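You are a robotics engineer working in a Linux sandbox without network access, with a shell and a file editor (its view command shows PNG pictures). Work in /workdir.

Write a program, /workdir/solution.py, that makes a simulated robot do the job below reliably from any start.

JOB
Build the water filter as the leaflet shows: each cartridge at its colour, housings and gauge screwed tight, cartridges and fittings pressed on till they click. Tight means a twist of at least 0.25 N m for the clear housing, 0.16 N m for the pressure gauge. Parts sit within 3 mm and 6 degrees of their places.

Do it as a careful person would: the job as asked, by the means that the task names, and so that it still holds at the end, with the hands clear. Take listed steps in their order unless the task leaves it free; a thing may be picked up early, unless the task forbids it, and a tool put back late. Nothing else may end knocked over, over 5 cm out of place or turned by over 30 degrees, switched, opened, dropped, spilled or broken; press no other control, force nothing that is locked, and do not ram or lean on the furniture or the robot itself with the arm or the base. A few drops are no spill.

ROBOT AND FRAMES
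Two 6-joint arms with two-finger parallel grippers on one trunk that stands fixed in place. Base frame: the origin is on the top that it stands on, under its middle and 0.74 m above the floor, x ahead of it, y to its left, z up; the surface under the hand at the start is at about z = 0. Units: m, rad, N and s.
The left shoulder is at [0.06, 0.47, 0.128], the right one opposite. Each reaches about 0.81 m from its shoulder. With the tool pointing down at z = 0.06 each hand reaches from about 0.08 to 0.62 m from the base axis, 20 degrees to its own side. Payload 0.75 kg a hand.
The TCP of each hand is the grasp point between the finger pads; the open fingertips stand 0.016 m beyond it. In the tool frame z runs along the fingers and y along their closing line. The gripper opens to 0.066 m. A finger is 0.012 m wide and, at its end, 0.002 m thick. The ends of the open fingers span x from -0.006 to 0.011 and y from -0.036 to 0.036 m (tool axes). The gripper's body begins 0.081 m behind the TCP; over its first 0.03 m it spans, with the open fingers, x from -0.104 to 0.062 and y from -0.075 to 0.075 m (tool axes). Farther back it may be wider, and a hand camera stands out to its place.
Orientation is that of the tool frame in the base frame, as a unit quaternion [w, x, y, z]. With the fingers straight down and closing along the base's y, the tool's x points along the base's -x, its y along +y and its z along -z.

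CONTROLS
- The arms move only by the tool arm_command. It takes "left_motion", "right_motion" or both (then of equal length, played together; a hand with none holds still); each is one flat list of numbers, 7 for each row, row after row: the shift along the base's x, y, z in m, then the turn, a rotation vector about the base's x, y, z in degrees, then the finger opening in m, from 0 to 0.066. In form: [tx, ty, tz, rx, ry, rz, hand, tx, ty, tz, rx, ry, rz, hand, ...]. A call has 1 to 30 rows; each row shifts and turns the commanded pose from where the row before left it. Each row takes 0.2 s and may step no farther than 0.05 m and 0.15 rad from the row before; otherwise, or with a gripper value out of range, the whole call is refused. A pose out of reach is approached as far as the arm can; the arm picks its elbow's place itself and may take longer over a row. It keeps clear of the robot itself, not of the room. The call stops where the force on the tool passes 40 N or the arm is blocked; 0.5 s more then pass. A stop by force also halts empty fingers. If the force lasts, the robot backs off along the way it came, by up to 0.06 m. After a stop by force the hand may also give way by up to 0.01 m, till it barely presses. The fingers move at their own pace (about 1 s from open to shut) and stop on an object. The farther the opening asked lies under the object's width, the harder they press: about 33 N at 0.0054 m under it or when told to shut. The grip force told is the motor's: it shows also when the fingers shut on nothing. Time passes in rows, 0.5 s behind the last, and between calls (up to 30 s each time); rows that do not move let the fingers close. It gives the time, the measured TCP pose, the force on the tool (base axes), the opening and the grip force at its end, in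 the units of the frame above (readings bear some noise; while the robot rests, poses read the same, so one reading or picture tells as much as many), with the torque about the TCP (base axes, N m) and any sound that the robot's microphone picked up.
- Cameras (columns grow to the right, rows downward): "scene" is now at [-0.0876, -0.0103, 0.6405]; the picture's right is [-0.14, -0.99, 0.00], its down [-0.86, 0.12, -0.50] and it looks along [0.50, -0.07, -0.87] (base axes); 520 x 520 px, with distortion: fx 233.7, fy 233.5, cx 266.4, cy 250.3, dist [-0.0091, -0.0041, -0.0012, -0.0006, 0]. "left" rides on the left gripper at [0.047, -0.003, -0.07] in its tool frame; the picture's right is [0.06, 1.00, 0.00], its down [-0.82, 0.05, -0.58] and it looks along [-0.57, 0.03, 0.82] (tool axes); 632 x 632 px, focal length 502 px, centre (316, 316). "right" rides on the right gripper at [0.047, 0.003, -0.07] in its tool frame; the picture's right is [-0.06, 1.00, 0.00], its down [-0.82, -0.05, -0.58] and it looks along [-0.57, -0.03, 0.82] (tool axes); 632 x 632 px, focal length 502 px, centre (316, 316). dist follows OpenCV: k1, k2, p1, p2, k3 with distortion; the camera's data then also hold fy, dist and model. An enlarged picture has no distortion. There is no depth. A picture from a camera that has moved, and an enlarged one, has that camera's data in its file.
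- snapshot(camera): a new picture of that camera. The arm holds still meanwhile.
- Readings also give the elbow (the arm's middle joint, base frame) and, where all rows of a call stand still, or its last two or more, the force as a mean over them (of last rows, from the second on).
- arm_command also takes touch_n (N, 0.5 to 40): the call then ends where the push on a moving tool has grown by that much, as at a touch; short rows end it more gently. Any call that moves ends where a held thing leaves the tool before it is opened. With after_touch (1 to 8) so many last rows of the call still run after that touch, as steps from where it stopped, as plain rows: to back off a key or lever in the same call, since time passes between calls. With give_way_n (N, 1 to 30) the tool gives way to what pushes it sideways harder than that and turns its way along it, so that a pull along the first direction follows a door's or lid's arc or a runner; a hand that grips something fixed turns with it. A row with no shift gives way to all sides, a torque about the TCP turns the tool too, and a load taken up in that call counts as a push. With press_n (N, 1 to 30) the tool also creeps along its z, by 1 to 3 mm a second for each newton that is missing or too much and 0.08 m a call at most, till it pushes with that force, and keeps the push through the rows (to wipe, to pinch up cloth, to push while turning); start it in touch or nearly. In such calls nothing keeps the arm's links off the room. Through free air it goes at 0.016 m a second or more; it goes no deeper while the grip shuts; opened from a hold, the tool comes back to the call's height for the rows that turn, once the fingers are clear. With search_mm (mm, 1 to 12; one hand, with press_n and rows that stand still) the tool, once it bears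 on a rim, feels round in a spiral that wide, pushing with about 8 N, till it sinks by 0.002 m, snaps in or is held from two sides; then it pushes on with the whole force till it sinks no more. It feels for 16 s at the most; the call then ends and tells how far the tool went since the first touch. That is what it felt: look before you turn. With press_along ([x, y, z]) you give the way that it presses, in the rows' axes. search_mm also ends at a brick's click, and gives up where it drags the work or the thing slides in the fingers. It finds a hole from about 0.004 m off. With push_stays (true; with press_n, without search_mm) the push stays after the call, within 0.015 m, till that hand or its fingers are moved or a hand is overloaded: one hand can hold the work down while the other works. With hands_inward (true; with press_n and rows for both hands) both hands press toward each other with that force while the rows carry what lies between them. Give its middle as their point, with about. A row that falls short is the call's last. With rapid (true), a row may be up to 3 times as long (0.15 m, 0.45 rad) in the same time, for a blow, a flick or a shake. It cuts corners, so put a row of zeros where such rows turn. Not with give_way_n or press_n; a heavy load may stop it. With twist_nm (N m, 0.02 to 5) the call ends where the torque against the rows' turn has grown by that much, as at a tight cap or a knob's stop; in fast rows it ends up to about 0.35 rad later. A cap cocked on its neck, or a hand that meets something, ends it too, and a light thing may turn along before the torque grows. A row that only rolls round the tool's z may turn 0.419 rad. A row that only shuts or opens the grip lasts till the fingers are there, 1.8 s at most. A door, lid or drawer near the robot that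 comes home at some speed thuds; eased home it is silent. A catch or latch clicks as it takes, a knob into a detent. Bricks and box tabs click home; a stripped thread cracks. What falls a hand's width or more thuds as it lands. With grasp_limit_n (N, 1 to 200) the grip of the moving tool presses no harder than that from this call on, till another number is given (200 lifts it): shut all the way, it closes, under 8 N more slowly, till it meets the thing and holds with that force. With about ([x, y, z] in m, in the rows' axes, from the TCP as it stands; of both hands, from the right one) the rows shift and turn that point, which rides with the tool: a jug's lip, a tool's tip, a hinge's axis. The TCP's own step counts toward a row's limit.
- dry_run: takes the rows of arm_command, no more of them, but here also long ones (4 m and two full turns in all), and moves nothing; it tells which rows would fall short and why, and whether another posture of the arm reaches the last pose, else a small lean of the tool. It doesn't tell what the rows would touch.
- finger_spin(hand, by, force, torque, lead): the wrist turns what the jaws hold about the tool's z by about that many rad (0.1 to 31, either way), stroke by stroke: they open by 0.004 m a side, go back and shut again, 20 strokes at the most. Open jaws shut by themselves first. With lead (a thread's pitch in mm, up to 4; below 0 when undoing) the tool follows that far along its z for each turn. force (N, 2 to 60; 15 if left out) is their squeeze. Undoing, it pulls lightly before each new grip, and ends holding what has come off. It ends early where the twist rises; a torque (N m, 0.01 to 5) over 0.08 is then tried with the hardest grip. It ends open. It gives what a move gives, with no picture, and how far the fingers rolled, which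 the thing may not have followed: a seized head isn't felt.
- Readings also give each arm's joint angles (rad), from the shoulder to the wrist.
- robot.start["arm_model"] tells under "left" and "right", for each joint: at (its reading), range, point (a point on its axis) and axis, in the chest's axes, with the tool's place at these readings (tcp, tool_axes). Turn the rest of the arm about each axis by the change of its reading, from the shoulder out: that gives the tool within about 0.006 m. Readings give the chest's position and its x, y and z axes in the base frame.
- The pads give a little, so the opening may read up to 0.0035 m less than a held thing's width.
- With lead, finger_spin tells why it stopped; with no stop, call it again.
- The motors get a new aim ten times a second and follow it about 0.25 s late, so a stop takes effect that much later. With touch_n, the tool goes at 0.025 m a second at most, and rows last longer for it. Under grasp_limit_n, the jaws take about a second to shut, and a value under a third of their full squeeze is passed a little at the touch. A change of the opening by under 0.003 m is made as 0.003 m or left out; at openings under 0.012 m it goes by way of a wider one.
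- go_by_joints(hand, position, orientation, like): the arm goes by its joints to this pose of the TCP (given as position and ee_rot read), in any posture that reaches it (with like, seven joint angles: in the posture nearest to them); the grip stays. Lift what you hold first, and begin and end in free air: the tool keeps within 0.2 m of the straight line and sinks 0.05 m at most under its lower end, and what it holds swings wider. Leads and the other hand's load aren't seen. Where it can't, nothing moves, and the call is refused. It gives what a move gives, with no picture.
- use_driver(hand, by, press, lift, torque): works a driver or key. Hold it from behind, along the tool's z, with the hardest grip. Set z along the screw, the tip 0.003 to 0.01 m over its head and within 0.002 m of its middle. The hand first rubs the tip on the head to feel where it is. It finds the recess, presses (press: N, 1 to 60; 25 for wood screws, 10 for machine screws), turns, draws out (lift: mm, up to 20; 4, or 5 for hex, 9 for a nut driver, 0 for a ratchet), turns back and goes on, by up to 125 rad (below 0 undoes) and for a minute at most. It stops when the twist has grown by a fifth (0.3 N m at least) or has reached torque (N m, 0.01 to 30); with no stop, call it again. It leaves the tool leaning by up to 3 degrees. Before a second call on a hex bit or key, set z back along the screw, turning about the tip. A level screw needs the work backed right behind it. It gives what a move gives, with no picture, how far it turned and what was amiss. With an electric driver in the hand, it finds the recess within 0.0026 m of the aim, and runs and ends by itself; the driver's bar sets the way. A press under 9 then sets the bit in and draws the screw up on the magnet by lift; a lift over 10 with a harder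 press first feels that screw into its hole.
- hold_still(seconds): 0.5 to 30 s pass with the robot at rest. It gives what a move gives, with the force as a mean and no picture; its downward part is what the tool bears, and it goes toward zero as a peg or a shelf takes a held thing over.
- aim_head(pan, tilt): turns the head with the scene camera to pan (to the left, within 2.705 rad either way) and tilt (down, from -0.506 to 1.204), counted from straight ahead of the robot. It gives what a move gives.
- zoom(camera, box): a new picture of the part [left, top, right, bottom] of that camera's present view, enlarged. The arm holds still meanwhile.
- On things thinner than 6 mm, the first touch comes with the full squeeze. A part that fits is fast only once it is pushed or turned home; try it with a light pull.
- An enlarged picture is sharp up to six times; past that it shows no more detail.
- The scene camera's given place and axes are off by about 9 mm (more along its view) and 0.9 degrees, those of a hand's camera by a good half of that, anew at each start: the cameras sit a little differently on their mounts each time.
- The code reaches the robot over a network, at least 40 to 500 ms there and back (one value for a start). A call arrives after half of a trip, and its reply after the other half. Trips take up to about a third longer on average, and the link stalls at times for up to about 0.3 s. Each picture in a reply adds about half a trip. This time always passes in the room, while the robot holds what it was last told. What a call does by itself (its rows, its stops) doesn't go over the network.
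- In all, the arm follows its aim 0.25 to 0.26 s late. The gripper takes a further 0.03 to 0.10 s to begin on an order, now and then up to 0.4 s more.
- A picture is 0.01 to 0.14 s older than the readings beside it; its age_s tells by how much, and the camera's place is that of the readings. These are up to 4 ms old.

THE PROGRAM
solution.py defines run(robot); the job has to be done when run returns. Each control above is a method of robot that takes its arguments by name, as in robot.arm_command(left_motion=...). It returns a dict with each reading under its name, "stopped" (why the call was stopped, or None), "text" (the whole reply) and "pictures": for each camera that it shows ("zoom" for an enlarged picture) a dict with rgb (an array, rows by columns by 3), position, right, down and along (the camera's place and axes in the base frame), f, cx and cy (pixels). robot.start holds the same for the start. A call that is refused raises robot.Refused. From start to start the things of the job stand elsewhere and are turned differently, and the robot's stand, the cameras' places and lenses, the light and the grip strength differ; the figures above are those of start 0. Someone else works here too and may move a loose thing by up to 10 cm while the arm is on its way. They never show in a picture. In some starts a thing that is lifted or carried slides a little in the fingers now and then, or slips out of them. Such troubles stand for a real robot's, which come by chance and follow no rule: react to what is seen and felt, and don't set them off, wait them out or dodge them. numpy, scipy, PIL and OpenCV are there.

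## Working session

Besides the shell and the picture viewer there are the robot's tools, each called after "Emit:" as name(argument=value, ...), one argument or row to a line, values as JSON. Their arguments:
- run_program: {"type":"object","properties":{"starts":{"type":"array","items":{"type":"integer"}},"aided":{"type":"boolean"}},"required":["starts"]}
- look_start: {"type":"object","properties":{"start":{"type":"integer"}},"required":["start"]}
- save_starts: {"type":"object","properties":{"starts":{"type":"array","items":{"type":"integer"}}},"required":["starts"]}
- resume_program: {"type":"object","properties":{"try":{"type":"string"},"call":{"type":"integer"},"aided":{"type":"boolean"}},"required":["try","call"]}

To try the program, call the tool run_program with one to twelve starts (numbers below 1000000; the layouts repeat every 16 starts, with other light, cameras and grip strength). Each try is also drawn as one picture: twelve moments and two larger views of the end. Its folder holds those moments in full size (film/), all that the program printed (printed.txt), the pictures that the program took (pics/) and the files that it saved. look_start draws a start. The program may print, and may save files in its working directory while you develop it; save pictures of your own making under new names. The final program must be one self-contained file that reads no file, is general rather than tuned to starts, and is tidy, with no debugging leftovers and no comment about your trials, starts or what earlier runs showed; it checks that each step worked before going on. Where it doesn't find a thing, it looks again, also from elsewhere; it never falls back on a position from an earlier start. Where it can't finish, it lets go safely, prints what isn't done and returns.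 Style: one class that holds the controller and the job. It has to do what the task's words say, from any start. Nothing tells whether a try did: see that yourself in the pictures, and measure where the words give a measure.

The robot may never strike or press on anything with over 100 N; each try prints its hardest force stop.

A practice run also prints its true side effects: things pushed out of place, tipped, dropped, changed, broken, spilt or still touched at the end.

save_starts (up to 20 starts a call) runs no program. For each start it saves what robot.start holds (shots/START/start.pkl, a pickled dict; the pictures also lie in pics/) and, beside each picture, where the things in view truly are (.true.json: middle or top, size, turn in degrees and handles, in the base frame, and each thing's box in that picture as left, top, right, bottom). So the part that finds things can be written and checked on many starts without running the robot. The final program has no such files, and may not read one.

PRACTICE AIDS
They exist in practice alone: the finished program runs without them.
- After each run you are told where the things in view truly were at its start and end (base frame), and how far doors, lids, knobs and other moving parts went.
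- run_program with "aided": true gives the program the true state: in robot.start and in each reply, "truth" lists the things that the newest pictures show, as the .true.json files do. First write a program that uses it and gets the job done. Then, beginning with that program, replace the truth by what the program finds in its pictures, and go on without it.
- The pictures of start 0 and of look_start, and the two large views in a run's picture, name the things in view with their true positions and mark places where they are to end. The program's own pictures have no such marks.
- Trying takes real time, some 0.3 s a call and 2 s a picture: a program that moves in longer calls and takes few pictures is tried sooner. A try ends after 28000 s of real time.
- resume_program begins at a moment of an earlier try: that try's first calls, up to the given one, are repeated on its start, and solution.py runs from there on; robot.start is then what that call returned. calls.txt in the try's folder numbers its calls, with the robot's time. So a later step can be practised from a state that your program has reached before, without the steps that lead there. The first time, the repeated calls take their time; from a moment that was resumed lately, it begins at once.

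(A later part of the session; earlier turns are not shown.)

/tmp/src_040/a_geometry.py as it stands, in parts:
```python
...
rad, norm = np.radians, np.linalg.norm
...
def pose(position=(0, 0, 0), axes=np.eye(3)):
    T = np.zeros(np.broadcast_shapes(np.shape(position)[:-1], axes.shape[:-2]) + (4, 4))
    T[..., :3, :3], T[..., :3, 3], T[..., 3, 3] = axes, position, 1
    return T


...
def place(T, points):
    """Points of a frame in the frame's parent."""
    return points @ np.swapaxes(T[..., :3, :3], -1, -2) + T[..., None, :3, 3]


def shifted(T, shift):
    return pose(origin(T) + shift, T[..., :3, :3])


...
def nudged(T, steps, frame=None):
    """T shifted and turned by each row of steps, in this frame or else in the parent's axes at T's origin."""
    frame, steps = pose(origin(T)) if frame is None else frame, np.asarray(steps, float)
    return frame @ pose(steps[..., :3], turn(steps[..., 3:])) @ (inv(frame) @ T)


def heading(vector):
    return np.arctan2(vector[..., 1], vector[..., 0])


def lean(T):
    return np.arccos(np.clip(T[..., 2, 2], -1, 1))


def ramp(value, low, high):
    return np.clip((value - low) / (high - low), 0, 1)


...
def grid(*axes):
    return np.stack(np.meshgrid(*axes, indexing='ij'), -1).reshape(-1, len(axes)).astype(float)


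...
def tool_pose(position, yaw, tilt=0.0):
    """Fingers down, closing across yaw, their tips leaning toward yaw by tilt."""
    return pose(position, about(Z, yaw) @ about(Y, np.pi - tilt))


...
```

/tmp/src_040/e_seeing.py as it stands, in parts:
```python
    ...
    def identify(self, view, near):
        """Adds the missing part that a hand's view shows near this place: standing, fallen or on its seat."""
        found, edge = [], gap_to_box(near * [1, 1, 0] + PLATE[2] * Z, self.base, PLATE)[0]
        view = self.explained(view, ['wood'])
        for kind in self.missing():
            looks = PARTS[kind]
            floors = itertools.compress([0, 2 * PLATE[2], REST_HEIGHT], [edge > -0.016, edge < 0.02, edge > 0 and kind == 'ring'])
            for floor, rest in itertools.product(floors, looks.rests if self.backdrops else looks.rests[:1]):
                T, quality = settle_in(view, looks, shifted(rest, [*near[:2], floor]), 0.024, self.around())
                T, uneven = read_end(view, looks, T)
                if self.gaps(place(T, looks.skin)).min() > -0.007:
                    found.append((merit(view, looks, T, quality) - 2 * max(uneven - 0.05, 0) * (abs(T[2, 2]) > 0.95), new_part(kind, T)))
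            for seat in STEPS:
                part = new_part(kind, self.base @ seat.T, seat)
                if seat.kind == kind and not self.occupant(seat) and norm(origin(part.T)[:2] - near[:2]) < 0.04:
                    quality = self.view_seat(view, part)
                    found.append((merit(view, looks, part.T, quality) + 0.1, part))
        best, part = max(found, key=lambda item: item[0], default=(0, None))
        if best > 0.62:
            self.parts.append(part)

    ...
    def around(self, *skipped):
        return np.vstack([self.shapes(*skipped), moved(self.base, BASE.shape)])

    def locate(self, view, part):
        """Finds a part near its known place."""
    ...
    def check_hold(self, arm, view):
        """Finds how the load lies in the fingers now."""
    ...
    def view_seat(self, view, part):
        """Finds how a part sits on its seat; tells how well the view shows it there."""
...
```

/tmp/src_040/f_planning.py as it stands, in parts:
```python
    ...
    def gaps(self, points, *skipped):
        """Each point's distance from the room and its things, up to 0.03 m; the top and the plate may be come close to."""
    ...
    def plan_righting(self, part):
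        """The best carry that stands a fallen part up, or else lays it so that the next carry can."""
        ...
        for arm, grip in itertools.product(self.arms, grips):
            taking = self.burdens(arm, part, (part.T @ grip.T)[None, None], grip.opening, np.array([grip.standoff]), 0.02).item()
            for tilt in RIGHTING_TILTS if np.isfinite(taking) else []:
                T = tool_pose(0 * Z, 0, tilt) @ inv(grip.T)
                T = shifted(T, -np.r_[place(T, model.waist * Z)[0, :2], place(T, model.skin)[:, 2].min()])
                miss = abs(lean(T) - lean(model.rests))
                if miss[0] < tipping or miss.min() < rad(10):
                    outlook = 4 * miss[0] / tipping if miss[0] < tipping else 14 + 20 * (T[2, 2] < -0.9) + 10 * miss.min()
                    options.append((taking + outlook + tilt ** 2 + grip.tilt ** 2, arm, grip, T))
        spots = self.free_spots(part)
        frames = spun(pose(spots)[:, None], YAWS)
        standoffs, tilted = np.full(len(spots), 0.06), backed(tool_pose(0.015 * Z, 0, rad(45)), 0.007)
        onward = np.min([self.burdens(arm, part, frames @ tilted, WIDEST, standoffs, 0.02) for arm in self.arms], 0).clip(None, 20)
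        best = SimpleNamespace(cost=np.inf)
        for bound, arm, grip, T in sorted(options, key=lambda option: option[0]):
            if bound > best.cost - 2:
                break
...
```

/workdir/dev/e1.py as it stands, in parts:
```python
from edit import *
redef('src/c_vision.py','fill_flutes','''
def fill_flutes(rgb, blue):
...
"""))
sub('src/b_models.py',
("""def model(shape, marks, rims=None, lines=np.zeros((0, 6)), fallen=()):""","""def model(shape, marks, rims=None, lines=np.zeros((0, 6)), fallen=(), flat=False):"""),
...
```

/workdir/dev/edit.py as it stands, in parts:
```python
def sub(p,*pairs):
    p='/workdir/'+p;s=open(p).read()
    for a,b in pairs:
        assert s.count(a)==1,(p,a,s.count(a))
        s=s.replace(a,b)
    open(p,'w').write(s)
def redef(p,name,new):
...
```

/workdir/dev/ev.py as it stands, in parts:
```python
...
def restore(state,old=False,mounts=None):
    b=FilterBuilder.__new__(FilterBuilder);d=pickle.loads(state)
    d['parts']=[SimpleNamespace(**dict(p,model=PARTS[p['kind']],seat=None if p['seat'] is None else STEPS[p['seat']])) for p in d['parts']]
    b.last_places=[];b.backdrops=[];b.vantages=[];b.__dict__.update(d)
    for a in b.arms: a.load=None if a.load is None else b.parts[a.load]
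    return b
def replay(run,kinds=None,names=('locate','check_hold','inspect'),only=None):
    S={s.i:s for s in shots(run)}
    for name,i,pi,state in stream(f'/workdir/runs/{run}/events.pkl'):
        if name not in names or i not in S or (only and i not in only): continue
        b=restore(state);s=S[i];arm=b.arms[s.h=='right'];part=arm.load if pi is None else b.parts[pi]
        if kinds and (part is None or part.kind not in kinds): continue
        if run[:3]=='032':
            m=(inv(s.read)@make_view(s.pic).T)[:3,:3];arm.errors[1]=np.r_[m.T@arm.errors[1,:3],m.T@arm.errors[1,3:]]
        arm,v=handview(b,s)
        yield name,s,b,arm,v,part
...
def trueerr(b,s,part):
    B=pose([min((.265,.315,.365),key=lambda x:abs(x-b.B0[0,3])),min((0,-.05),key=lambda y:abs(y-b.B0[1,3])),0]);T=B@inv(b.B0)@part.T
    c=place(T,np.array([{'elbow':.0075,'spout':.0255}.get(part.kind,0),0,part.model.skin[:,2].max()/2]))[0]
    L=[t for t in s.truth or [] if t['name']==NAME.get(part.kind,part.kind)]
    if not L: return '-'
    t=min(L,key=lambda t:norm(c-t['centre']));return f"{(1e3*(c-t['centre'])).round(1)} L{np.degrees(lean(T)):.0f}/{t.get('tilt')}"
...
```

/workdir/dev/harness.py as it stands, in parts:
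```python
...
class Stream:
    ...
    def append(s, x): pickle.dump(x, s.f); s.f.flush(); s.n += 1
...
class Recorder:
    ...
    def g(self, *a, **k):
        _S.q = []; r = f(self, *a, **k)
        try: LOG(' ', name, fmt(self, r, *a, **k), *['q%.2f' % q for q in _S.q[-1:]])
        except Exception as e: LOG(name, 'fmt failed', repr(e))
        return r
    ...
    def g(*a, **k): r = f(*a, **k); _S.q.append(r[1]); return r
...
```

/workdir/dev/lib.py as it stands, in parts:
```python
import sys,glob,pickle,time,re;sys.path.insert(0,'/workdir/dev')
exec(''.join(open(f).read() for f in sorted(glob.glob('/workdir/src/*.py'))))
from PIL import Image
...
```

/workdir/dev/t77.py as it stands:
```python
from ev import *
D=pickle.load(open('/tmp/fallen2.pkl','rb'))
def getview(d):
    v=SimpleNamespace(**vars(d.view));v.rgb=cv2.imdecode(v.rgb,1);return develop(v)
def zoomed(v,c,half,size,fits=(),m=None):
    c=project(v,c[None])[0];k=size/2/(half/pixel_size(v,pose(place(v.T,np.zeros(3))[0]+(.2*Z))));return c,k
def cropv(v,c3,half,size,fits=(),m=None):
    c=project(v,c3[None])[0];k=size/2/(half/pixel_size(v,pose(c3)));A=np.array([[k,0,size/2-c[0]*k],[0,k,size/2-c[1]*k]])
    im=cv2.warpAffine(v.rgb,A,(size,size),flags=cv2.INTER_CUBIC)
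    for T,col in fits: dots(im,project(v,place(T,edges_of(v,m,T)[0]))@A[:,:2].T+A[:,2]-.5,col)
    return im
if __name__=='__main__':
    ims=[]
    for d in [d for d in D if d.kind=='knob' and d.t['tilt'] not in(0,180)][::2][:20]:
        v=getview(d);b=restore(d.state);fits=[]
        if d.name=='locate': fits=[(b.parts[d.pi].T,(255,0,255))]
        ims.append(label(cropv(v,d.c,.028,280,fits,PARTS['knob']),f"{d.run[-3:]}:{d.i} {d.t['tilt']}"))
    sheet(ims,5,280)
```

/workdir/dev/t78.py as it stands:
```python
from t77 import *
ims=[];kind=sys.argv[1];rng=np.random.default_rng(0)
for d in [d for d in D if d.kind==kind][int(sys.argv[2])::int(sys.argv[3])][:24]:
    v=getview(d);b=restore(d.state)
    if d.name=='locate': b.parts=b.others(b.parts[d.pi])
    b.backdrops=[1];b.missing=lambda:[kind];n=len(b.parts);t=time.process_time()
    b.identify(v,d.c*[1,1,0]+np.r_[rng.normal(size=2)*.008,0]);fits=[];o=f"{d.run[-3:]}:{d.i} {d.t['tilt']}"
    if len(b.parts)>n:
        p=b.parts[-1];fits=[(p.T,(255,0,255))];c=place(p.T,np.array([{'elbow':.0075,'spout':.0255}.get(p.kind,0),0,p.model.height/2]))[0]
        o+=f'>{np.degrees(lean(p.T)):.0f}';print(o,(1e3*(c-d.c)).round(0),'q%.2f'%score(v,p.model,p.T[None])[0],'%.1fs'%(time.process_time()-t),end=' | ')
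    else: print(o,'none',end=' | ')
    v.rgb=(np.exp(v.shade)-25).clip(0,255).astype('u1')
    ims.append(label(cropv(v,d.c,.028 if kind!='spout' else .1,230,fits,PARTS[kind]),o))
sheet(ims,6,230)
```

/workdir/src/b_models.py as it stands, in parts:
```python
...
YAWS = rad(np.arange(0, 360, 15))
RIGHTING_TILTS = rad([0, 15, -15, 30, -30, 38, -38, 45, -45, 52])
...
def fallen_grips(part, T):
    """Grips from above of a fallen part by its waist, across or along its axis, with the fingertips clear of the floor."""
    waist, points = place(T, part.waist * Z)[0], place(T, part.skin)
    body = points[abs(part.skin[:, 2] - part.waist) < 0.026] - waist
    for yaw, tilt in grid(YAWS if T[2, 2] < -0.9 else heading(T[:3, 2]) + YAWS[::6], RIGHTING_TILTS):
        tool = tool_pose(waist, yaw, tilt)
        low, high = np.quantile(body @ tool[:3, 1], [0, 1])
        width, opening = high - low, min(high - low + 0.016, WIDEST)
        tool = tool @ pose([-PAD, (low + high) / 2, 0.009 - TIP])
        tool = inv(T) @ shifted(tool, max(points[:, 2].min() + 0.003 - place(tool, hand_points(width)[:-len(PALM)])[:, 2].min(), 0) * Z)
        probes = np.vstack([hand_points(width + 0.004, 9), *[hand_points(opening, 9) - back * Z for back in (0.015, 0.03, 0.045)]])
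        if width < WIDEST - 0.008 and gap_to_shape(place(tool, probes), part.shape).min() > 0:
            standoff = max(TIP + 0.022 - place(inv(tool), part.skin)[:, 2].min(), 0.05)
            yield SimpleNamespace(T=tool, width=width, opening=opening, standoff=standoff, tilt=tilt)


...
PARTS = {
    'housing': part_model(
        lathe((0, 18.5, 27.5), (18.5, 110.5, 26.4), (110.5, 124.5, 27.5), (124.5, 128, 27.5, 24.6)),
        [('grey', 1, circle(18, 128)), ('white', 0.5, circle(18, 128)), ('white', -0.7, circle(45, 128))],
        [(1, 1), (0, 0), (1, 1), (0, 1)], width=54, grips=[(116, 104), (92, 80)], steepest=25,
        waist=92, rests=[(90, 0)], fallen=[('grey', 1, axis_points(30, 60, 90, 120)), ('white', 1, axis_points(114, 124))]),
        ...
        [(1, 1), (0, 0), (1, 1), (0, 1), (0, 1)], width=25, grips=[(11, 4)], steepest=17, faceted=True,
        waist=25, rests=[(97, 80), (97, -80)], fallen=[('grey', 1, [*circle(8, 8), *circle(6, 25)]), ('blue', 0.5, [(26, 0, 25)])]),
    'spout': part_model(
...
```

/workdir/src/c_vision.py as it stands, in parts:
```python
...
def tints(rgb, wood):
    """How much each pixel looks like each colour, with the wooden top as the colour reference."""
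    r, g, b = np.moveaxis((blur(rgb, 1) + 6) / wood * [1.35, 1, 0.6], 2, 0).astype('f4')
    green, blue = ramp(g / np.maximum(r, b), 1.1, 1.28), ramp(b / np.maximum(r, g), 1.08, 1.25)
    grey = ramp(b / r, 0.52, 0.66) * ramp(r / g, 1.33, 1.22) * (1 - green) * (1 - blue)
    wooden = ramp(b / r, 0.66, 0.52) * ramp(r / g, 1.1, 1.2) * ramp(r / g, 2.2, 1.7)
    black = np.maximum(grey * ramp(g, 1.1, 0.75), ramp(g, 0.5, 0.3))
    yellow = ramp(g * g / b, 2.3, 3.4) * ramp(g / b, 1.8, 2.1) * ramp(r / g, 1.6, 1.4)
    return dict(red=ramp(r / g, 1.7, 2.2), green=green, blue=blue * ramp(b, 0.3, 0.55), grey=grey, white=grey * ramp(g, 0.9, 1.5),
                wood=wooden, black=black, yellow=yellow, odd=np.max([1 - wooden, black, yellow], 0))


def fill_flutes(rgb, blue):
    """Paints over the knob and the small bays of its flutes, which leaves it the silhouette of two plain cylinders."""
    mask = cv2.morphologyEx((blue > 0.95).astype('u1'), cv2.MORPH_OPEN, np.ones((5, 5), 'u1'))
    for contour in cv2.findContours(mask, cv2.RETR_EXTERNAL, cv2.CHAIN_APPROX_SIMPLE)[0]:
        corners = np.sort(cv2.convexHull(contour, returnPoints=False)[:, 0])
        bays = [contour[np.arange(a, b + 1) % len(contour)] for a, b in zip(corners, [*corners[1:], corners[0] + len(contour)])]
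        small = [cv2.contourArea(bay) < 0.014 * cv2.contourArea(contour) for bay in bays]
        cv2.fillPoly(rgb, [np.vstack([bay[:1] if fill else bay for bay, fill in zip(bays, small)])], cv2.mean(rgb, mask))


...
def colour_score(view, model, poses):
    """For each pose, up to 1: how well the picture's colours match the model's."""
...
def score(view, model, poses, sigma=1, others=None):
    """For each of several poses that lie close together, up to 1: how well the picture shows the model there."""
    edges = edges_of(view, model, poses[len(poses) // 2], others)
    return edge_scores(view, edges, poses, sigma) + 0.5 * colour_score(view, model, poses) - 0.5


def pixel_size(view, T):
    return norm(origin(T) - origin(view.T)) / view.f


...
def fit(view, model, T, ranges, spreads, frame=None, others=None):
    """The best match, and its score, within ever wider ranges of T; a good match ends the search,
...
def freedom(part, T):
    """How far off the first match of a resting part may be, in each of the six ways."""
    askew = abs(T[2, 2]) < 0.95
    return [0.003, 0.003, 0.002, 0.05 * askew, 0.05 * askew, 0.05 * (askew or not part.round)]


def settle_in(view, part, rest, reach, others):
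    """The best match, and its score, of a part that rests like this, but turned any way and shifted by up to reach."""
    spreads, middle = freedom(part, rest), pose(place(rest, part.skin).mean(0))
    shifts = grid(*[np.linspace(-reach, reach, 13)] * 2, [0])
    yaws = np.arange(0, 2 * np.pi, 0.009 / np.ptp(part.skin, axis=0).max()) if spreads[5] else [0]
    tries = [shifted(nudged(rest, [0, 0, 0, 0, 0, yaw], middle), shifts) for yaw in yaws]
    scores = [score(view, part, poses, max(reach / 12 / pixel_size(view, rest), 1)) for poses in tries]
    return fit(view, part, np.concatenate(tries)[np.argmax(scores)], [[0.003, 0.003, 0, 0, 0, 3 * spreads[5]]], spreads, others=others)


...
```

View /workdir/dev/a.png

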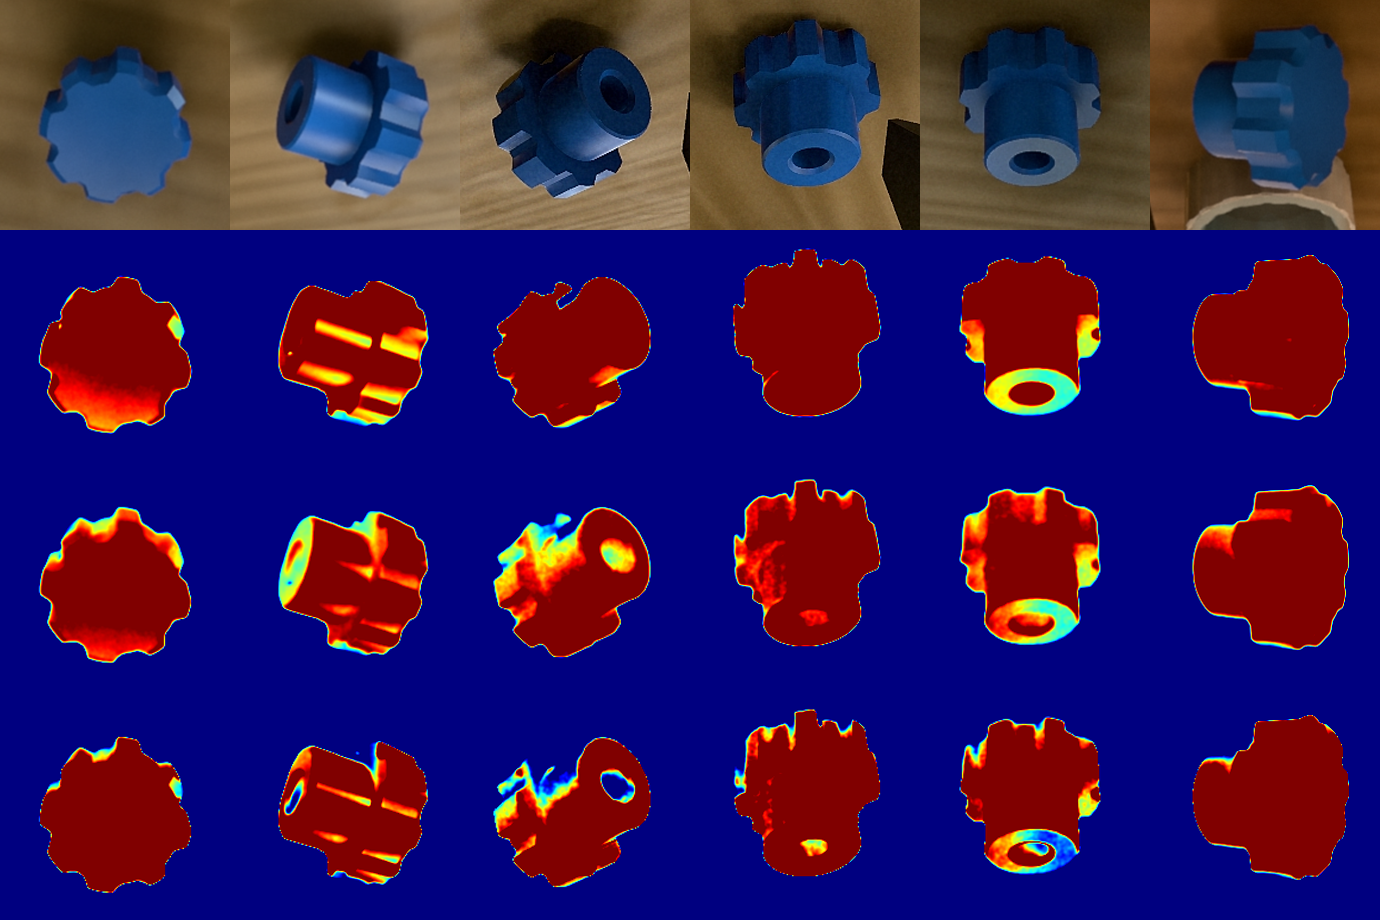

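```bash
cd /workdir/dev; cat > e2.py <<'E'
from edit import *
sub('src/c_vision.py',
("blue=blue * ramp(b, 0.3, 0.55)","blue=blue * ramp(b - g, 0.05, 0.15)"),
("(blue > 0.95)","(blue > 0.5)"))
redef('src/c_vision.py','settle_in','''
def settle_in(view, part, T, others):
    """The best match, and its score, of a part that rests as T has it, but turned any way and shifted by a few centimetres."""
    spreads = freedom(part, T)
    yaws = np.arange(0, 2 * np.pi, 0.009 / np.ptp(part.skin, axis=0).max()) if spreads[5] else [0]
    for reach, count in (0.024, 13), (0.005, 7):
        turned = nudged(T, np.outer(yaws, np.eye(6)[5]), pose(place(T, part.skin).mean(0)))
        tries = shifted(turned[:, None], grid(*[np.linspace(-reach, reach, count)] * 2, [0]))
        colours = colour_score(view, part, tries).max(1)
        if colours.max() < 0.25:
            return T, 0
        tries = tries[np.argsort(-colours)[:25]]
        sigma = max(reach / (count - 1) / pixel_size(view, T), 1)
        T = np.concatenate(tries)[np.argmax([score(view, part, poses, sigma) for poses in tries])]
    return fit(view, part, T, [[0.002, 0.002, 0, 0, 0, 3 * spreads[5]]], spreads, others=others)
''')
sub('src/e_seeing.py',("[*near[:2], floor]), 0.024, self.around())","[*near[:2], floor]), self.around())"))
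E
python e2.py; python t78.py knob 0 2; ls ../runs | tail -32 | tr '\n' ' '; cat t35.py | head -20
```

```text
146:217 0>0 [ 2.  0. -2.] q0.84 0.5s | 146:267 90>91 [ 5. -1. -3.] q0.74 0.5s | 146:297 180>180 [ 0. -0. -4.] q0.84 0.6s | 146:331 90>67 [ 7. -0. -3.] q0.44 0.6s | 147:222 180>180 [-1.  1. -3.] q0.86 0.6s | 147:277 180>180 [-0.  0. -2.] q0.81 0.6s | 147:310 90>89 [ 0. -0. -1.] q0.76 0.6s | 147:371 90>90 [-2.  2. -1.] q0.80 0.5s | 147:429 180>180 [-0.  1. -2.] q0.79 0.5s | 148:222 90>89 [-0. -1. -1.] q0.66 0.5s | 148:255 90>88 [-0. -2. -1.] q0.51 0.5s | 148:285 90>91 [-1. -3. -0.] q0.78 0.6s | 148:334 180>180 [-1. -2. -2.] q0.81 0.6s | 148:384 180>180 [ 2. -0. -2.] q0.83 0.5s | 149:213 67>68 [-0. -1. -2.] q0.78 0.6s | 149:234 67>65 [ 4. -0. -1.] q0.25 0.5s | 149:252 67>68 [ 1.  0. -1.] q0.74 0.6s | 149:278 67>68 [ 0. -0. -2.] q0.75 0.6s | 149:312 90>91 [ 0.  0. -1.] q0.81 0.5s | 036_start96 036_start98 037_start112 037_start113 037_start114 037_start115 037_start116 037_start118 037_start119 037_start120 037_start121 037_start122 037_start125 037_start127 038_start128 038_start129 038_start130 038_start131 038_start132 038_start134 038_start137 038_start139 039_start128 039_start134 039_start141 039_start142 039_start143 039_start145 040_start146 040_start147 040_start148 040_start149 from t24 import *
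NAME={'gauge': 'pressure gauge', 'knob': 'blue knob', 'wheel': 'yellow month wheel', 'elbow': 'inlet elbow', 'ring': 'red seal ring', 'housing': 'clear housing', 'spout': 'swan neck spout'}
def truepose(b,s,kind,near=None):
    m=PARTS[kind];L=[t for t in s.truth if t['name']==NAME.get(kind,kind)]
    if not L: return None,None
    F=b.base@inv(frameB(b));t=L[0] if near is None else min(L,key=lambda t:norm(place(F,np.array(t['centre']))[0]-near))
    T=spun(pose(np.array(t['centre'])),rad(t['yaw']+(180 if kind=='elbow' else 0)))@pose(-np.array([{'elbow': .0075, 'spout': .0255}.get(kind, 0),0,m.skin[:,2].max()/2]))
    return F@T,t
def crop(im,v,T,m,k=3,half=110):
    c=project(v,place(T,m.skin.mean(0)))[0];x,y=(c.clip(half,632-half)-half).astype(int);return x,y
def tile(s,v,m,fits,half=130,k=2):
    x,y=crop(None,v,fits[0][0],m,half=half);im=cv2.resize(s.pic['rgb'],None,fx=k,fy=k,interpolation=cv2.INTER_CUBIC)
    im=(255*(im/255.)**.7).astype('u1')
    for T,col in fits: draw(im,v,m,T,col,k=k)
    return im[k*y:k*(y+2*half),k*x:k*(x+2*half)].copy()
def events(run,word,kind):
    out=[];cur=None
    for l in open(f'/workdir/runs/{run}/trace.txt'):
        w=l.split()
        if w[1]=='==': cur=l
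```

View /workdir/dev/a.png

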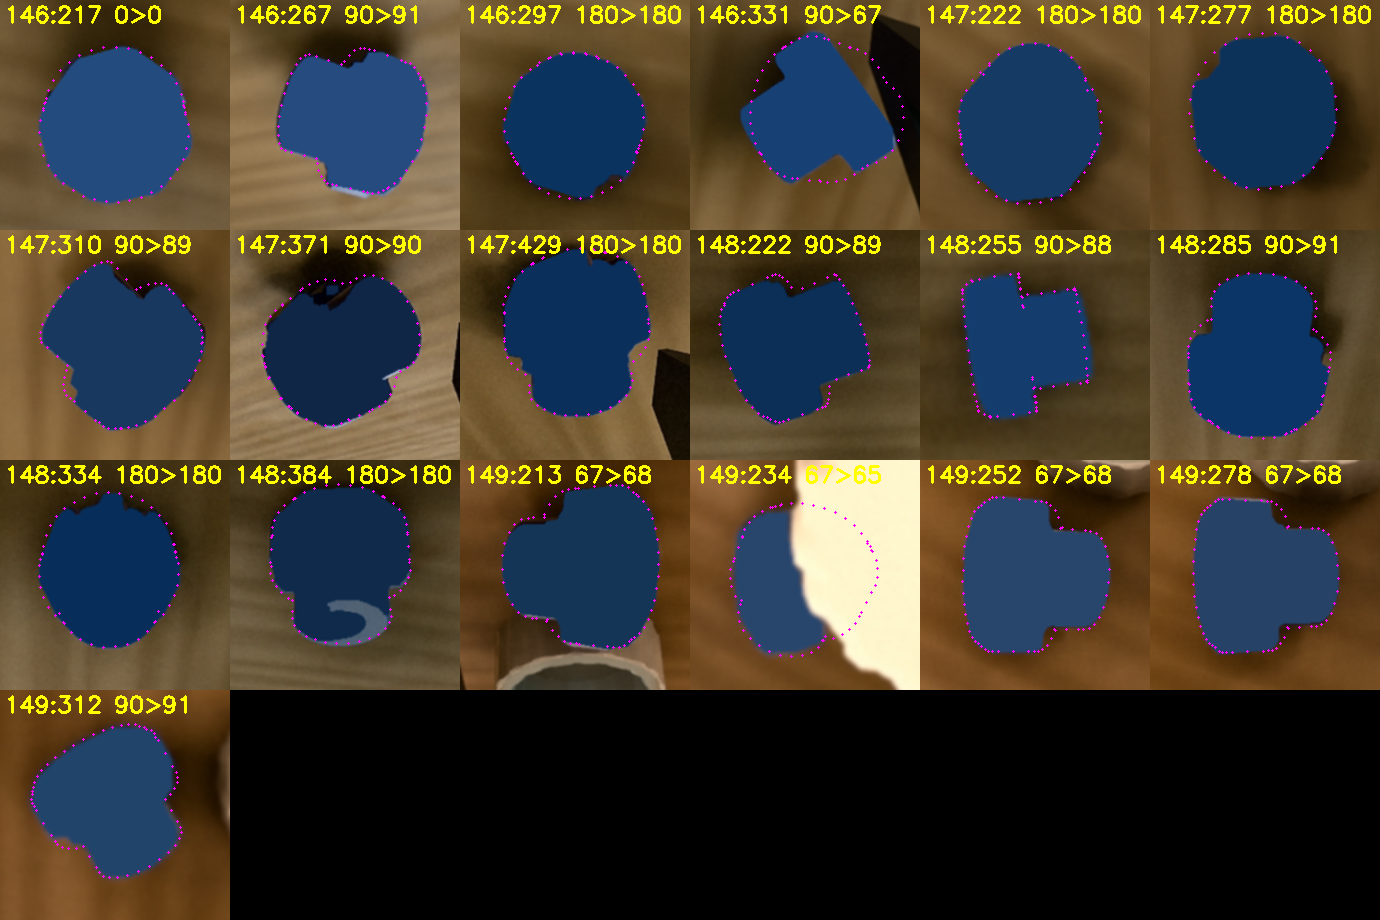

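```bash
cd /workdir/dev; sed -i "s#glob.glob('/workdir/src/\*.py')#glob.glob(__import__('os').environ.get('SRC','/workdir/src')+'/*.py')#" lib.py; cat > t80.py <<'E'
from ev import *
import collections
R=collections.defaultdict(list)
for run in sorted(glob.glob('/workdir/runs/03[679]_*')):
    run=run.split('/')[-1]
    try:
      for name,s,b,arm,v,part in replay(run,sys.argv[1].split(',')):
        if lean(part.T)>.5: continue
        try: {'locate':lambda:b.locate(v,part),'check_hold':lambda:b.check_hold(arm,v),'inspect':lambda:b.view_seat(v,part)}[name]();ok=1
        except Setback: ok=0
        except AttributeError: continue
        e=trueerr(b,s,part)
        if e=='-': continue
        err=np.array(e[1:e.index(']')].split(),float);q=score(v,part.model,part.T[None],max(.0002/pixel_size(v,part.T),1))[0]
        R[name].append([*err,np.degrees(lean(part.T)),q,ok])
        if not ok or abs(err).max()>4: print(run,s.i,name,ok,e,'q%.2f'%q)
    except FileNotFoundError: pass
for n,x in R.items():
    x=np.array(x);print(n,len(x),'mean',x.mean(0).round(2),'sd',x.std(0).round(2),'minq',x[:,4].min().round(2))
E
(SRC=/tmp/src_040 python t80.py knob > /tmp/o1 2>&1 &  python t80.py knob > /tmp/o2 2>&1; wait); cat /tmp/o1; echo; cat /tmp/o2
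```

```text
Traceback (most recent call last):
  File "/workdir/dev/t80.py", line 7, in <module>
    for name,s,b,arm,v,part in replay(run,sys.argv[1].split(',')):
                               ~~~~~~^^^^^^^^^^^^^^^^^^^^^^^^^^^^
  File "/workdir/dev/ev.py", line 9, in replay
    S={s.i:s for s in shots(run)}
                      ~~~~~^^^^^
  File "/workdir/dev/lib.py", line 18, in shots
    for i,(name,kw,r) in enumerate(load(run)):
                                   ~~~~^^^^^
  File "/workdir/dev/lib.py", line 14, in load
    def load(run): return stream(glob.glob(f'/workdir/runs/{run}/log.pkl')[0])
                                 ~~~~~~~~~~~~~~~~~~~~~~~~~~~~~~~~~~~~~~~~~^^^
IndexError: list index out of range

Traceback (most recent call last):
  File "/workdir/dev/t80.py", line 7, in <module>
    for name,s,b,arm,v,part in replay(run,sys.argv[1].split(',')):
                               ~~~~~~^^^^^^^^^^^^^^^^^^^^^^^^^^^^
  File "/workdir/dev/ev.py", line 9, in replay
    S={s.i:s for s in shots(run)}
                      ~~~~~^^^^^
  File "/workdir/dev/lib.py", line 18, in shots
    for i,(name,kw,r) in enumerate(load(run)):
                                   ~~~~^^^^^
  File "/workdir/dev/lib.py", line 14, in load
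    def load(run): return stream(glob.glob(f'/workdir/runs/{run}/log.pkl')[0])
                                 ~~~~~~~~~~~~~~~~~~~~~~~~~~~~~~~~~~~~~~~~~^^^
IndexError: list index out of range
```

```bash
cd /workdir/dev; sed -i "s/except FileNotFoundError: pass/except (FileNotFoundError,IndexError): pass/" t80.py; (SRC=/tmp/src_040 python t80.py knob > /tmp/o1 2>&1 &  python t80.py knob > /tmp/o2 2>&1; wait); cat /tmp/o1; echo; cat /tmp/o2; df -h /workdir | tail -1
```

```text
locate 10 mean [ 0.25  0.04 -0.06  0.    0.81  1.  ] sd [0.65 0.4  0.83 0.   0.07 0.  ] minq 0.67
inspect 10 mean [0.19 0.33 0.33 0.02 0.77 1.  ] sd [0.34 0.35 1.08 0.01 0.07 0.  ] minq 0.62
check_hold 15 mean [ 0.88  0.33 -1.08  0.71  0.78  1.  ] sd [0.6  0.43 1.09 0.55 0.05 0.  ] minq 0.68

locate 10 mean [ 0.2   0.06 -1.14  0.    0.83  1.  ] sd [0.57 0.42 0.6  0.   0.06 0.  ] minq 0.74
inspect 10 mean [ 0.16  0.37 -0.52  0.02  0.76  1.  ] sd [0.25 0.32 1.01 0.01 0.1  0.  ] minq 0.54
check_hold 15 mean [ 0.63  0.28 -0.97  0.61  0.77  1.  ] sd [0.61 0.5  0.74 0.46 0.08 0.  ] minq 0.63
/dev/vda        252G  9.8G   72G  12% /
```

```bash
cd /workdir/dev; cat > t81.py <<'E'
from t77 import *
kind=sys.argv[1];m=PARTS[kind]
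for r in m.rests[1:]:
    G=list(fallen_grips(m,r));print('rest %.0f'%np.degrees(lean(r)),len(G),sorted({(round(np.degrees(heading((r@g.T)[:3,1]))),round(g.width*1e3),round(np.degrees(g.tilt))) for g in G})[:40])
for d in [d for d in D if d.kind==kind and d.name=='identify'][int(sys.argv[2])::int(sys.argv[3])]:
    v=getview(d);b=restore(d.state)
    b.backdrops=[1];b.missing=lambda:[kind];n=len(b.parts);t=time.process_time()
    b.identify(v,d.c*[1,1,0]);o=f"{d.run[-3:]}:{d.i} {d.t['tilt']} at{d.c.round(2)} "
    if len(b.parts)>n:
        p=b.parts[-1];o+=f'L{np.degrees(lean(p.T)):.0f} h{np.degrees(heading(p.T[:3,2])):.0f} gap{1e3*b.gaps(place(p.T,m.skin).mean(0)[None]*[1,1,0]+.02*Z,p)[0]:.0f}'
        if lean(p.T)>rad(15):
            try:
                pl=b.plan_righting(p);o+=f' plan {pl.arm.hand} c{pl.cost:.1f} w{pl.grip.width*1e3:.0f} t{np.degrees(pl.grip.tilt):.0f}>{np.degrees(np.pi-lean(pl.target@pl.grip.T)):.0f} L>{np.degrees(lean(pl.target)):.0f}'
            except Setback as e: o+=' '+str(e)
    print(o,'%.1fs'%(time.process_time()-t))
E
python t81.py knob 0 1
```

```text
rest 66 40 [(-90, 34, -45), (-90, 34, -38), (-90, 34, -30), (-90, 34, -15), (-90, 34, 0), (-90, 34, 15), (-90, 34, 30), (-90, 34, 38), (-90, 34, 45), (-90, 34, 52), (0, 35, -45), (0, 35, -38), (0, 35, -30), (0, 35, -15), (0, 35, 0), (0, 35, 15), (0, 35, 30), (0, 35, 38), (0, 35, 45), (0, 35, 52), (90, 34, -45), (90, 34, -38), (90, 34, -30), (90, 34, -15), (90, 34, 0), (90, 34, 15), (90, 34, 30), (90, 34, 38), (90, 34, 45), (90, 34, 52), (180, 35, -45), (180, 35, -38), (180, 35, -30), (180, 35, -15), (180, 35, 0), (180, 35, 15), (180, 35, 30), (180, 35, 38), (180, 35, 45), (180, 35, 52)]
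rest 90 40 [(-90, 34, -45), (-90, 34, -38), (-90, 34, -30), (-90, 34, -15), (-90, 34, 0), (-90, 34, 15), (-90, 34, 30), (-90, 34, 38), (-90, 34, 45), (-90, 34, 52), (0, 27, -45), (0, 27, -38), (0, 27, -30), (0, 27, -15), (0, 27, 0), (0, 27, 15), (0, 27, 30), (0, 27, 38), (0, 27, 45), (0, 27, 52), (90, 34, -45), (90, 34, -38), (90, 34, -30), (90, 34, -15), (90, 34, 0), (90, 34, 15), (90, 34, 30), (90, 34, 38), (90, 34, 45), (90, 34, 52), (180, 27, -45), (180, 27, -38), (180, 27, -30), (180, 27, -15), (180, 27, 0), (180, 27, 15), (180, 27, 30), (180, 27, 38), (180, 27, 45), (180, 27, 52)]
rest 180 240 [(-165, 34, -45), (-165, 34, -38), (-165, 34, -30), (-165, 34, -15), (-165, 34, 0), (-165, 34, 15), (-165, 34, 30), (-165, 34, 38), (-165, 34, 45), (-165, 34, 52), (-150, 33, -45), (-150, 33, -38), (-150, 33, -30), (-150, 33, -15), (-150, 33, 0), (-150, 33, 15), (-150, 33, 30), (-150, 33, 38), (-150, 33, 45), (-150, 33, 52), (-135, 33, -45), (-135, 33, -38), (-135, 33, -30), (-135, 33, -15), (-135, 33, 0), (-135, 33, 15), (-135, 33, 30), (-135, 33, 38), (-135, 33, 45), (-135, 33, 52), (-120, 34, -45), (-120, 34, -38), (-120, 34, -30), (-120, 34, -15), (-120, 34, 0), (-120, 34, 15), (-120, 34, 30), (-120, 34, 38), (-120, 34, 45), (-120, 34, 52)]
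146:293 180 at[ 0.34 -0.43  0.01] L180 h0 gap30 plan right c16.7 w33 t-38>52 L>90 2.8s
146:327 90 at[ 0.33 -0.45  0.02] L88 h43 gap30 plan right c2.1 w34 t45>45 L>2 1.5s
147:305 90 at[0.15 0.08 0.02] L91 h-47 gap30 plan right c1.8 w34 t45>45 L>1 1.5s
148:255 90 at[ 0.43 -0.47  0.02] L87 h-81 gap30 plan right c2.1 w34 t-45>45 L>3 1.8s
149:234 67 at[ 0.34 -0.28  0.01] L65 h-172 gap25 plan right c22.2 w34 t15>15 L>65 1.5s
149:312 90 at[ 0.34 -0.28  0.02] L91 h-66 gap29 plan right c16.2 w27 t-30>0 L>91 1.5s
```

```bash
cd /workdir/dev; head -4 /tmp/tr146.txt | cut -c1-100; grep -c . /tmp/tr146.txt; grep -n "no hand can pick" ../runs/040_*/trace.txt | cut -c1-120 | awk -F: '{print $1,$NF}' | sort | uniq -c | awk '{$3="";print}' | sort | uniq -c | head; grep -h DROP ../runs/040_*/trace.txt | cut -c1-150
```

```text
6 find_base 45 calibrate left [-0.2 -0. 0.3 2.3 2.5 -0.2] [-5.0 -0.1 3.0] [15.6 -14.0 0.7] 80 calibr
114 == gauge t240 120 examine [0.4 0.43] ['gauge [1.2 -0.8 -2.4] L180/180'] plan left gauge at [0.32
138 == gauge t283 145 examine [0.34 0.44] ['gauge [1.6 -1.9 -1.2] L93/90'] plan left gauge at [0.343
162 == gauge t329 169 examine [0.34 0.44] gauge ['gauge [0.5 5.2 -0.1] L0/0'] plan left gauge at [0.
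31
      4 1 ../runs/040_start146/trace.txt  SETBACK no hand can pick up the fallen knob
      1 1 ../runs/040_start146/trace.txt  SETBACK no hand can pick up the fallen spout
114 DROP gauge [0.39 0.43] [0.323, 0.457, 0.017] L180
230 DROP knob [ 0.39 -0.38] [0.381, -0.293, 0.014] L180
424 DROP wheel [0.24 0.01] [0.225, 0.059, 0.007] L180
544 DROP elbow [0.37 0.25] [0.363, 0.241, 0.011] L97
634 DROP ring [0.44 0.03] [0.464, -0.084, 0.015] L0 [0.441, 0.095, 0.003] L0 [0.479, -0.155, 0.015] L0
702 DROP white cartridge [0.26 0.22] [0.281, 0.246, 0.044] L0
756 DROP housing [ 0.35 -0.24] [0.347, -0.224, 0.064] L0 [0.116, -0.274, 0.064] L0 [0.438, -0.252, 0.064] L0
837 DROP spout [ 0.31 -0.16] [0.283, -0.127, 0.103] L0
110 DROP gauge [0.33 0.32] [0.383, 0.294, 0.017] L180
210 DROP knob [0.17 0.05] [0.096, 0.187, 0.014] L180
449 DROP wheel [0.23 0.1 ] [0.213, 0.096, 0.007] L0
507 DROP elbow [0.26 0.45] [0.157, 0.352, 0.018] L180
653 DROP ring [0.5  0.06] [0.495, -0.01, 0.015] L0 [0.503, 0.062, 0.012] L19 [0.514, -0.079, 0.015] L0
704 DROP black cartridge [0.27 0.09] [0.263, 0.083, 0.077] L0
777 DROP housing [ 0.46 -0.15] [0.223, -0.364, 0.064] L0 [0.457, -0.158, 0.064] L0 [0.256, -0.252, 0.064] L0
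839 DROP spout [ 0.32 -0.17] [0.227, -0.162, 0.03] L111
110 DROP gauge [0.41 0.3 ] [0.486, 0.357, 0.017] L180
212 DROP knob [ 0.39 -0.42] [0.414, -0.452, 0.017] L90
426 DROP wheel [0.27 0.05] [0.271, 0.069, 0.007] L0
481 DROP elbow [0.24 0.39] [0.202, 0.461, 0.018] L180
667 DROP ring [ 0.49 -0.12] [0.54, -0.013, 0.015] L0 [0.535, -0.084, 0.015] L0 [0.467, -0.095, 0.003] L0
759 DROP green cartridge [0.44 0.1 ] [0.48, 0.114, 0.018] L90
927 DROP housing [ 0.37 -0.22] [0.359, -0.206, 0.097] L0 [0.498, -0.248, 0.064] L0 [0.207, -0.241, 0.064] L0
984 DROP spout [ 0.39 -0.3 ] [0.306, -0.266, 0.023] L98
105 DROP gauge [0.43 0.37] [0.368, 0.378, 0.017] L180
202 DROP knob [ 0.32 -0.39] [0.35, -0.301, 0.015] L67
```

```bash
cd /workdir/dev; cat > e3.py <<'E'
from edit import *
sub('src/b_models.py',
("rests=[(97, 80), (97, -80)]","rests=[(97, 80), (97, -80), (180, 0)]"),
("""by its waist, across or along its axis, with the fingertips clear of the floor.\"\"\"""","""by its waist, with the fingertips clear of the floor.\"\"\""""),
("""    for yaw, tilt in grid(YAWS if T[2, 2] < -0.9 else heading(T[:3, 2]) + YAWS[::6], RIGHTING_TILTS):
        tool = tool_pose(waist, yaw, tilt)
""","""    upended = T[2, 2] < -0.9
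    for yaw, tilt in grid(YAWS[::2], RIGHTING_TILTS):
        tool = tool_pose(waist, yaw + heading(T[:3, 0 if upended else 2]), tilt)
        oblique = abs(np.sin(2 * yaw)) * (not (upended and part.round))
"""),
("standoff=standoff, tilt=tilt)","standoff=standoff, cost=tilt ** 2 + 8 * oblique)"))
sub('src/f_planning.py',("+ tilt ** 2 + grip.tilt ** 2,","+ tilt ** 2 + grip.cost,"))
E
python e3.py; sed -i 's/t{np.degrees(pl.grip.tilt):.0f}/t{np.degrees(np.pi-lean(p.T@pl.grip.T)):.0f}/; s/,sorted({(round.*$/)/' t81.py; sed -i 's/t{np.degrees(pl.grip.tilt):.0f}/t{np.degrees(np.pi-lean(p.T@pl.grip.T)):.0f}/' t64.py
(python t81.py knob 0 1 >/tmp/o1 2>&1 & python t81.py elbow 0 2 > /tmp/o2 2>&1; wait); cat /tmp/o1 /tmp/o2; python t78.py elbow 0 2
```

```text
rest 66 120
rest 90 120
rest 180 120
146:293 180 at[ 0.34 -0.43  0.01] L180 h0 gap30 plan right c16.7 w34 t38>52 L>90 2.3s
146:327 90 at[ 0.33 -0.45  0.02] L88 h43 gap30 plan right c2.1 w34 t45>45 L>2 2.5s
147:305 90 at[0.15 0.08 0.02] L91 h-47 gap30 plan right c1.8 w34 t45>45 L>1 2.5s
148:255 90 at[ 0.43 -0.47  0.02] L87 h-81 gap30 plan right c2.1 w34 t45>45 L>3 2.6s
149:234 67 at[ 0.34 -0.28  0.01] L65 h-172 gap25 plan right c22.2 w34 t15>15 L>65 2.1s
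149:312 90 at[ 0.34 -0.28  0.02] L91 h-66 gap29 plan right c16.2 w27 t30>0 L>91 2.1s
rest 97 120
rest 97 120
rest 180 120
147:587 180 at[0.17 0.36 0.02] L180 h70 gap30 plan left c16.6 w40 t30>52 L>98 3.1s
148:559 180 at[0.2  0.45 0.02] L180 h-15 gap30 plan left c16.1 w24 t45>38 L>97 3.6s
146:531 0>0 [ 0. -1.  1.] q0.72 1.2s | 146:584 0>0 [ 0. -1.  1.] q0.75 1.2s | 147:518 180>180 [-0. -0. -1.] q0.63 1.2s | 147:544 180>180 [-1.  2.  1.] q0.72 1.2s | 147:587 180>180 [-1.  2.  0.] q0.66 1.0s | 147:603 180>180 [-0.  3. -1.] q0.83 1.2s | 147:629 180>180 [-1.  0. -0.] q0.44 1.2s | 148:467 0>0 [-3. -1.  2.] q0.77 1.2s | 148:504 180>180 [-2.  1.  2.] q0.66 1.2s | 148:559 180>180 [-3.  1.  2.] q0.68 1.1s | 148:590 180>180 [-1.  1.  1.] q0.59 1.2s | 148:616 180>180 [-3. -1.  1.] q0.55 1.2s | 
```

View /workdir/dev/a.png

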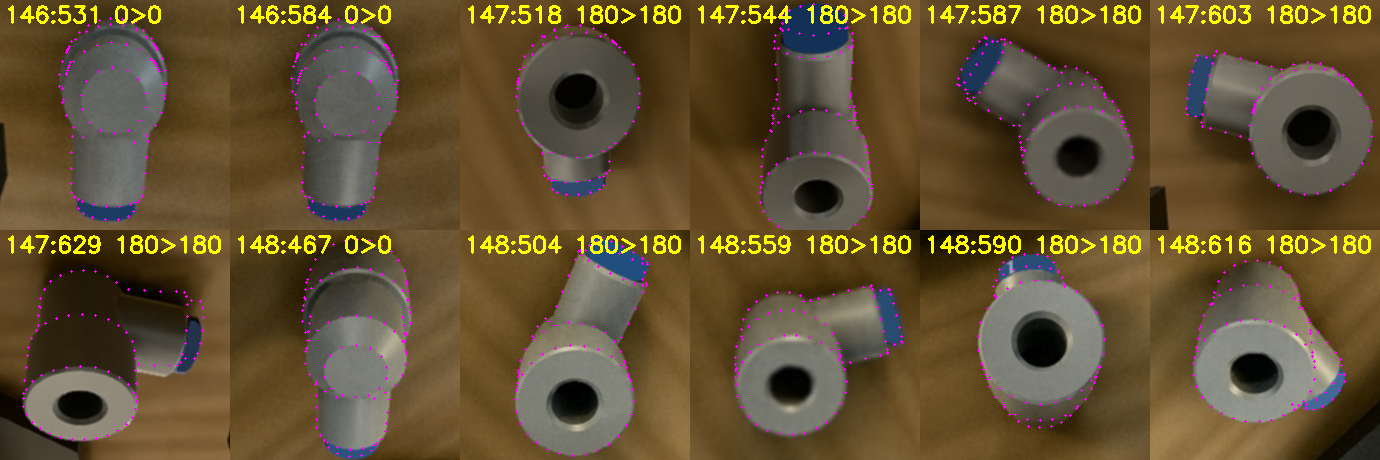

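```bash
cd /workdir/dev; (python t64.py 0 2 > /tmp/o1 2>&1 & python t78.py spout 1 2; wait); echo; cat /tmp/o1
```

```text
146:824 0>0 [ 0. -1.  0.] q0.59 1.4s | 146:854 0 none | 146:945 0 none | 146:1046 0 none | 146:1076 0 none | 146:1090 0 none | 146:1107 0 none | 147:92 0>0 [ 0. -1.  1.] q0.57 1.3s | 147:882 111 none | 147:1031 111 none | 147:1154 111 none | 147:1245 111 none | 147:1395 111 none | 147:1509 111 none | 148:91 0>0 [-0. -1.  0.] q0.50 1.3s | 148:1087 98 none | 148:1098 98 none | 148:1237 98 none | 148:1280 98 none | 148:1626 98 none | 149:87 0>0 [0. 1. 1.] q0.54 1.3s | 
129 gauge 90 miss0 sus[18, 503, 541] 0.3s id 0.7s gauge L93 e[-0.  3. -1.]
129 wheel 180 miss0 sus[5, 527, 130, 447] 0.2s id 0.3s wheel L180 e[-1.  1.  1.]
129 housing 0 miss0 sus[54, 315, 21, 205] 0.2s id 0.6s housing L0 e[ 0. -1.  1.]
130 wheel 180 miss1 sus[4, 4, 245, 286] 0.2s id 0.3s wheel L180 e[-1.  1. -0.]
130 green c 90 miss1 sus[2, 254, 166, 554] 0.2s id 0.6s green cartridge L91 e[4. 0. 1.]
131 knob 180 miss0 sus[4, 734, 251, 211] 0.2s id 0.6s knob L180 e[ 1.  0. -2.]
131 elbow 97 miss0 sus[6, 6, 351, 394] 0.2s id 1.1s elbow L96 e[ 0. -1.  2.]
132 gauge 90 miss0 sus[11, 478, 588, 7] 0.2s id 0.6s gauge L91 e[-2. -4. -1.]
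132 wheel 83 miss0 sus[426, 1, 331] 0.2s id 0.3s wheel L91 e[ 0.  0. -0.]
132 black c 0 miss0 sus[20, 541, 298, 168] 0.2s id 0.5s black cartridge L0 e[-1. -1. -0.]
137 knob 0 miss0 sus[5, 496, 481, 226] 0.2s id 0.6s knob L0 e[ 2. -0. -3.]
137 elbow 97 miss0 sus[4, 203, 449, 439] 0.2s id 1.2s elbow L96 e[-0.  2.  2.]
139 gauge 180 miss0 sus[16, 547] 0.2s id 0.7s gauge L180 e[-1. -1. -2.]
139 wheel 180 miss0 sus[6, 477, 368, 200] 0.2s id 0.3s wheel L180 e[0. 0. 1.]
```

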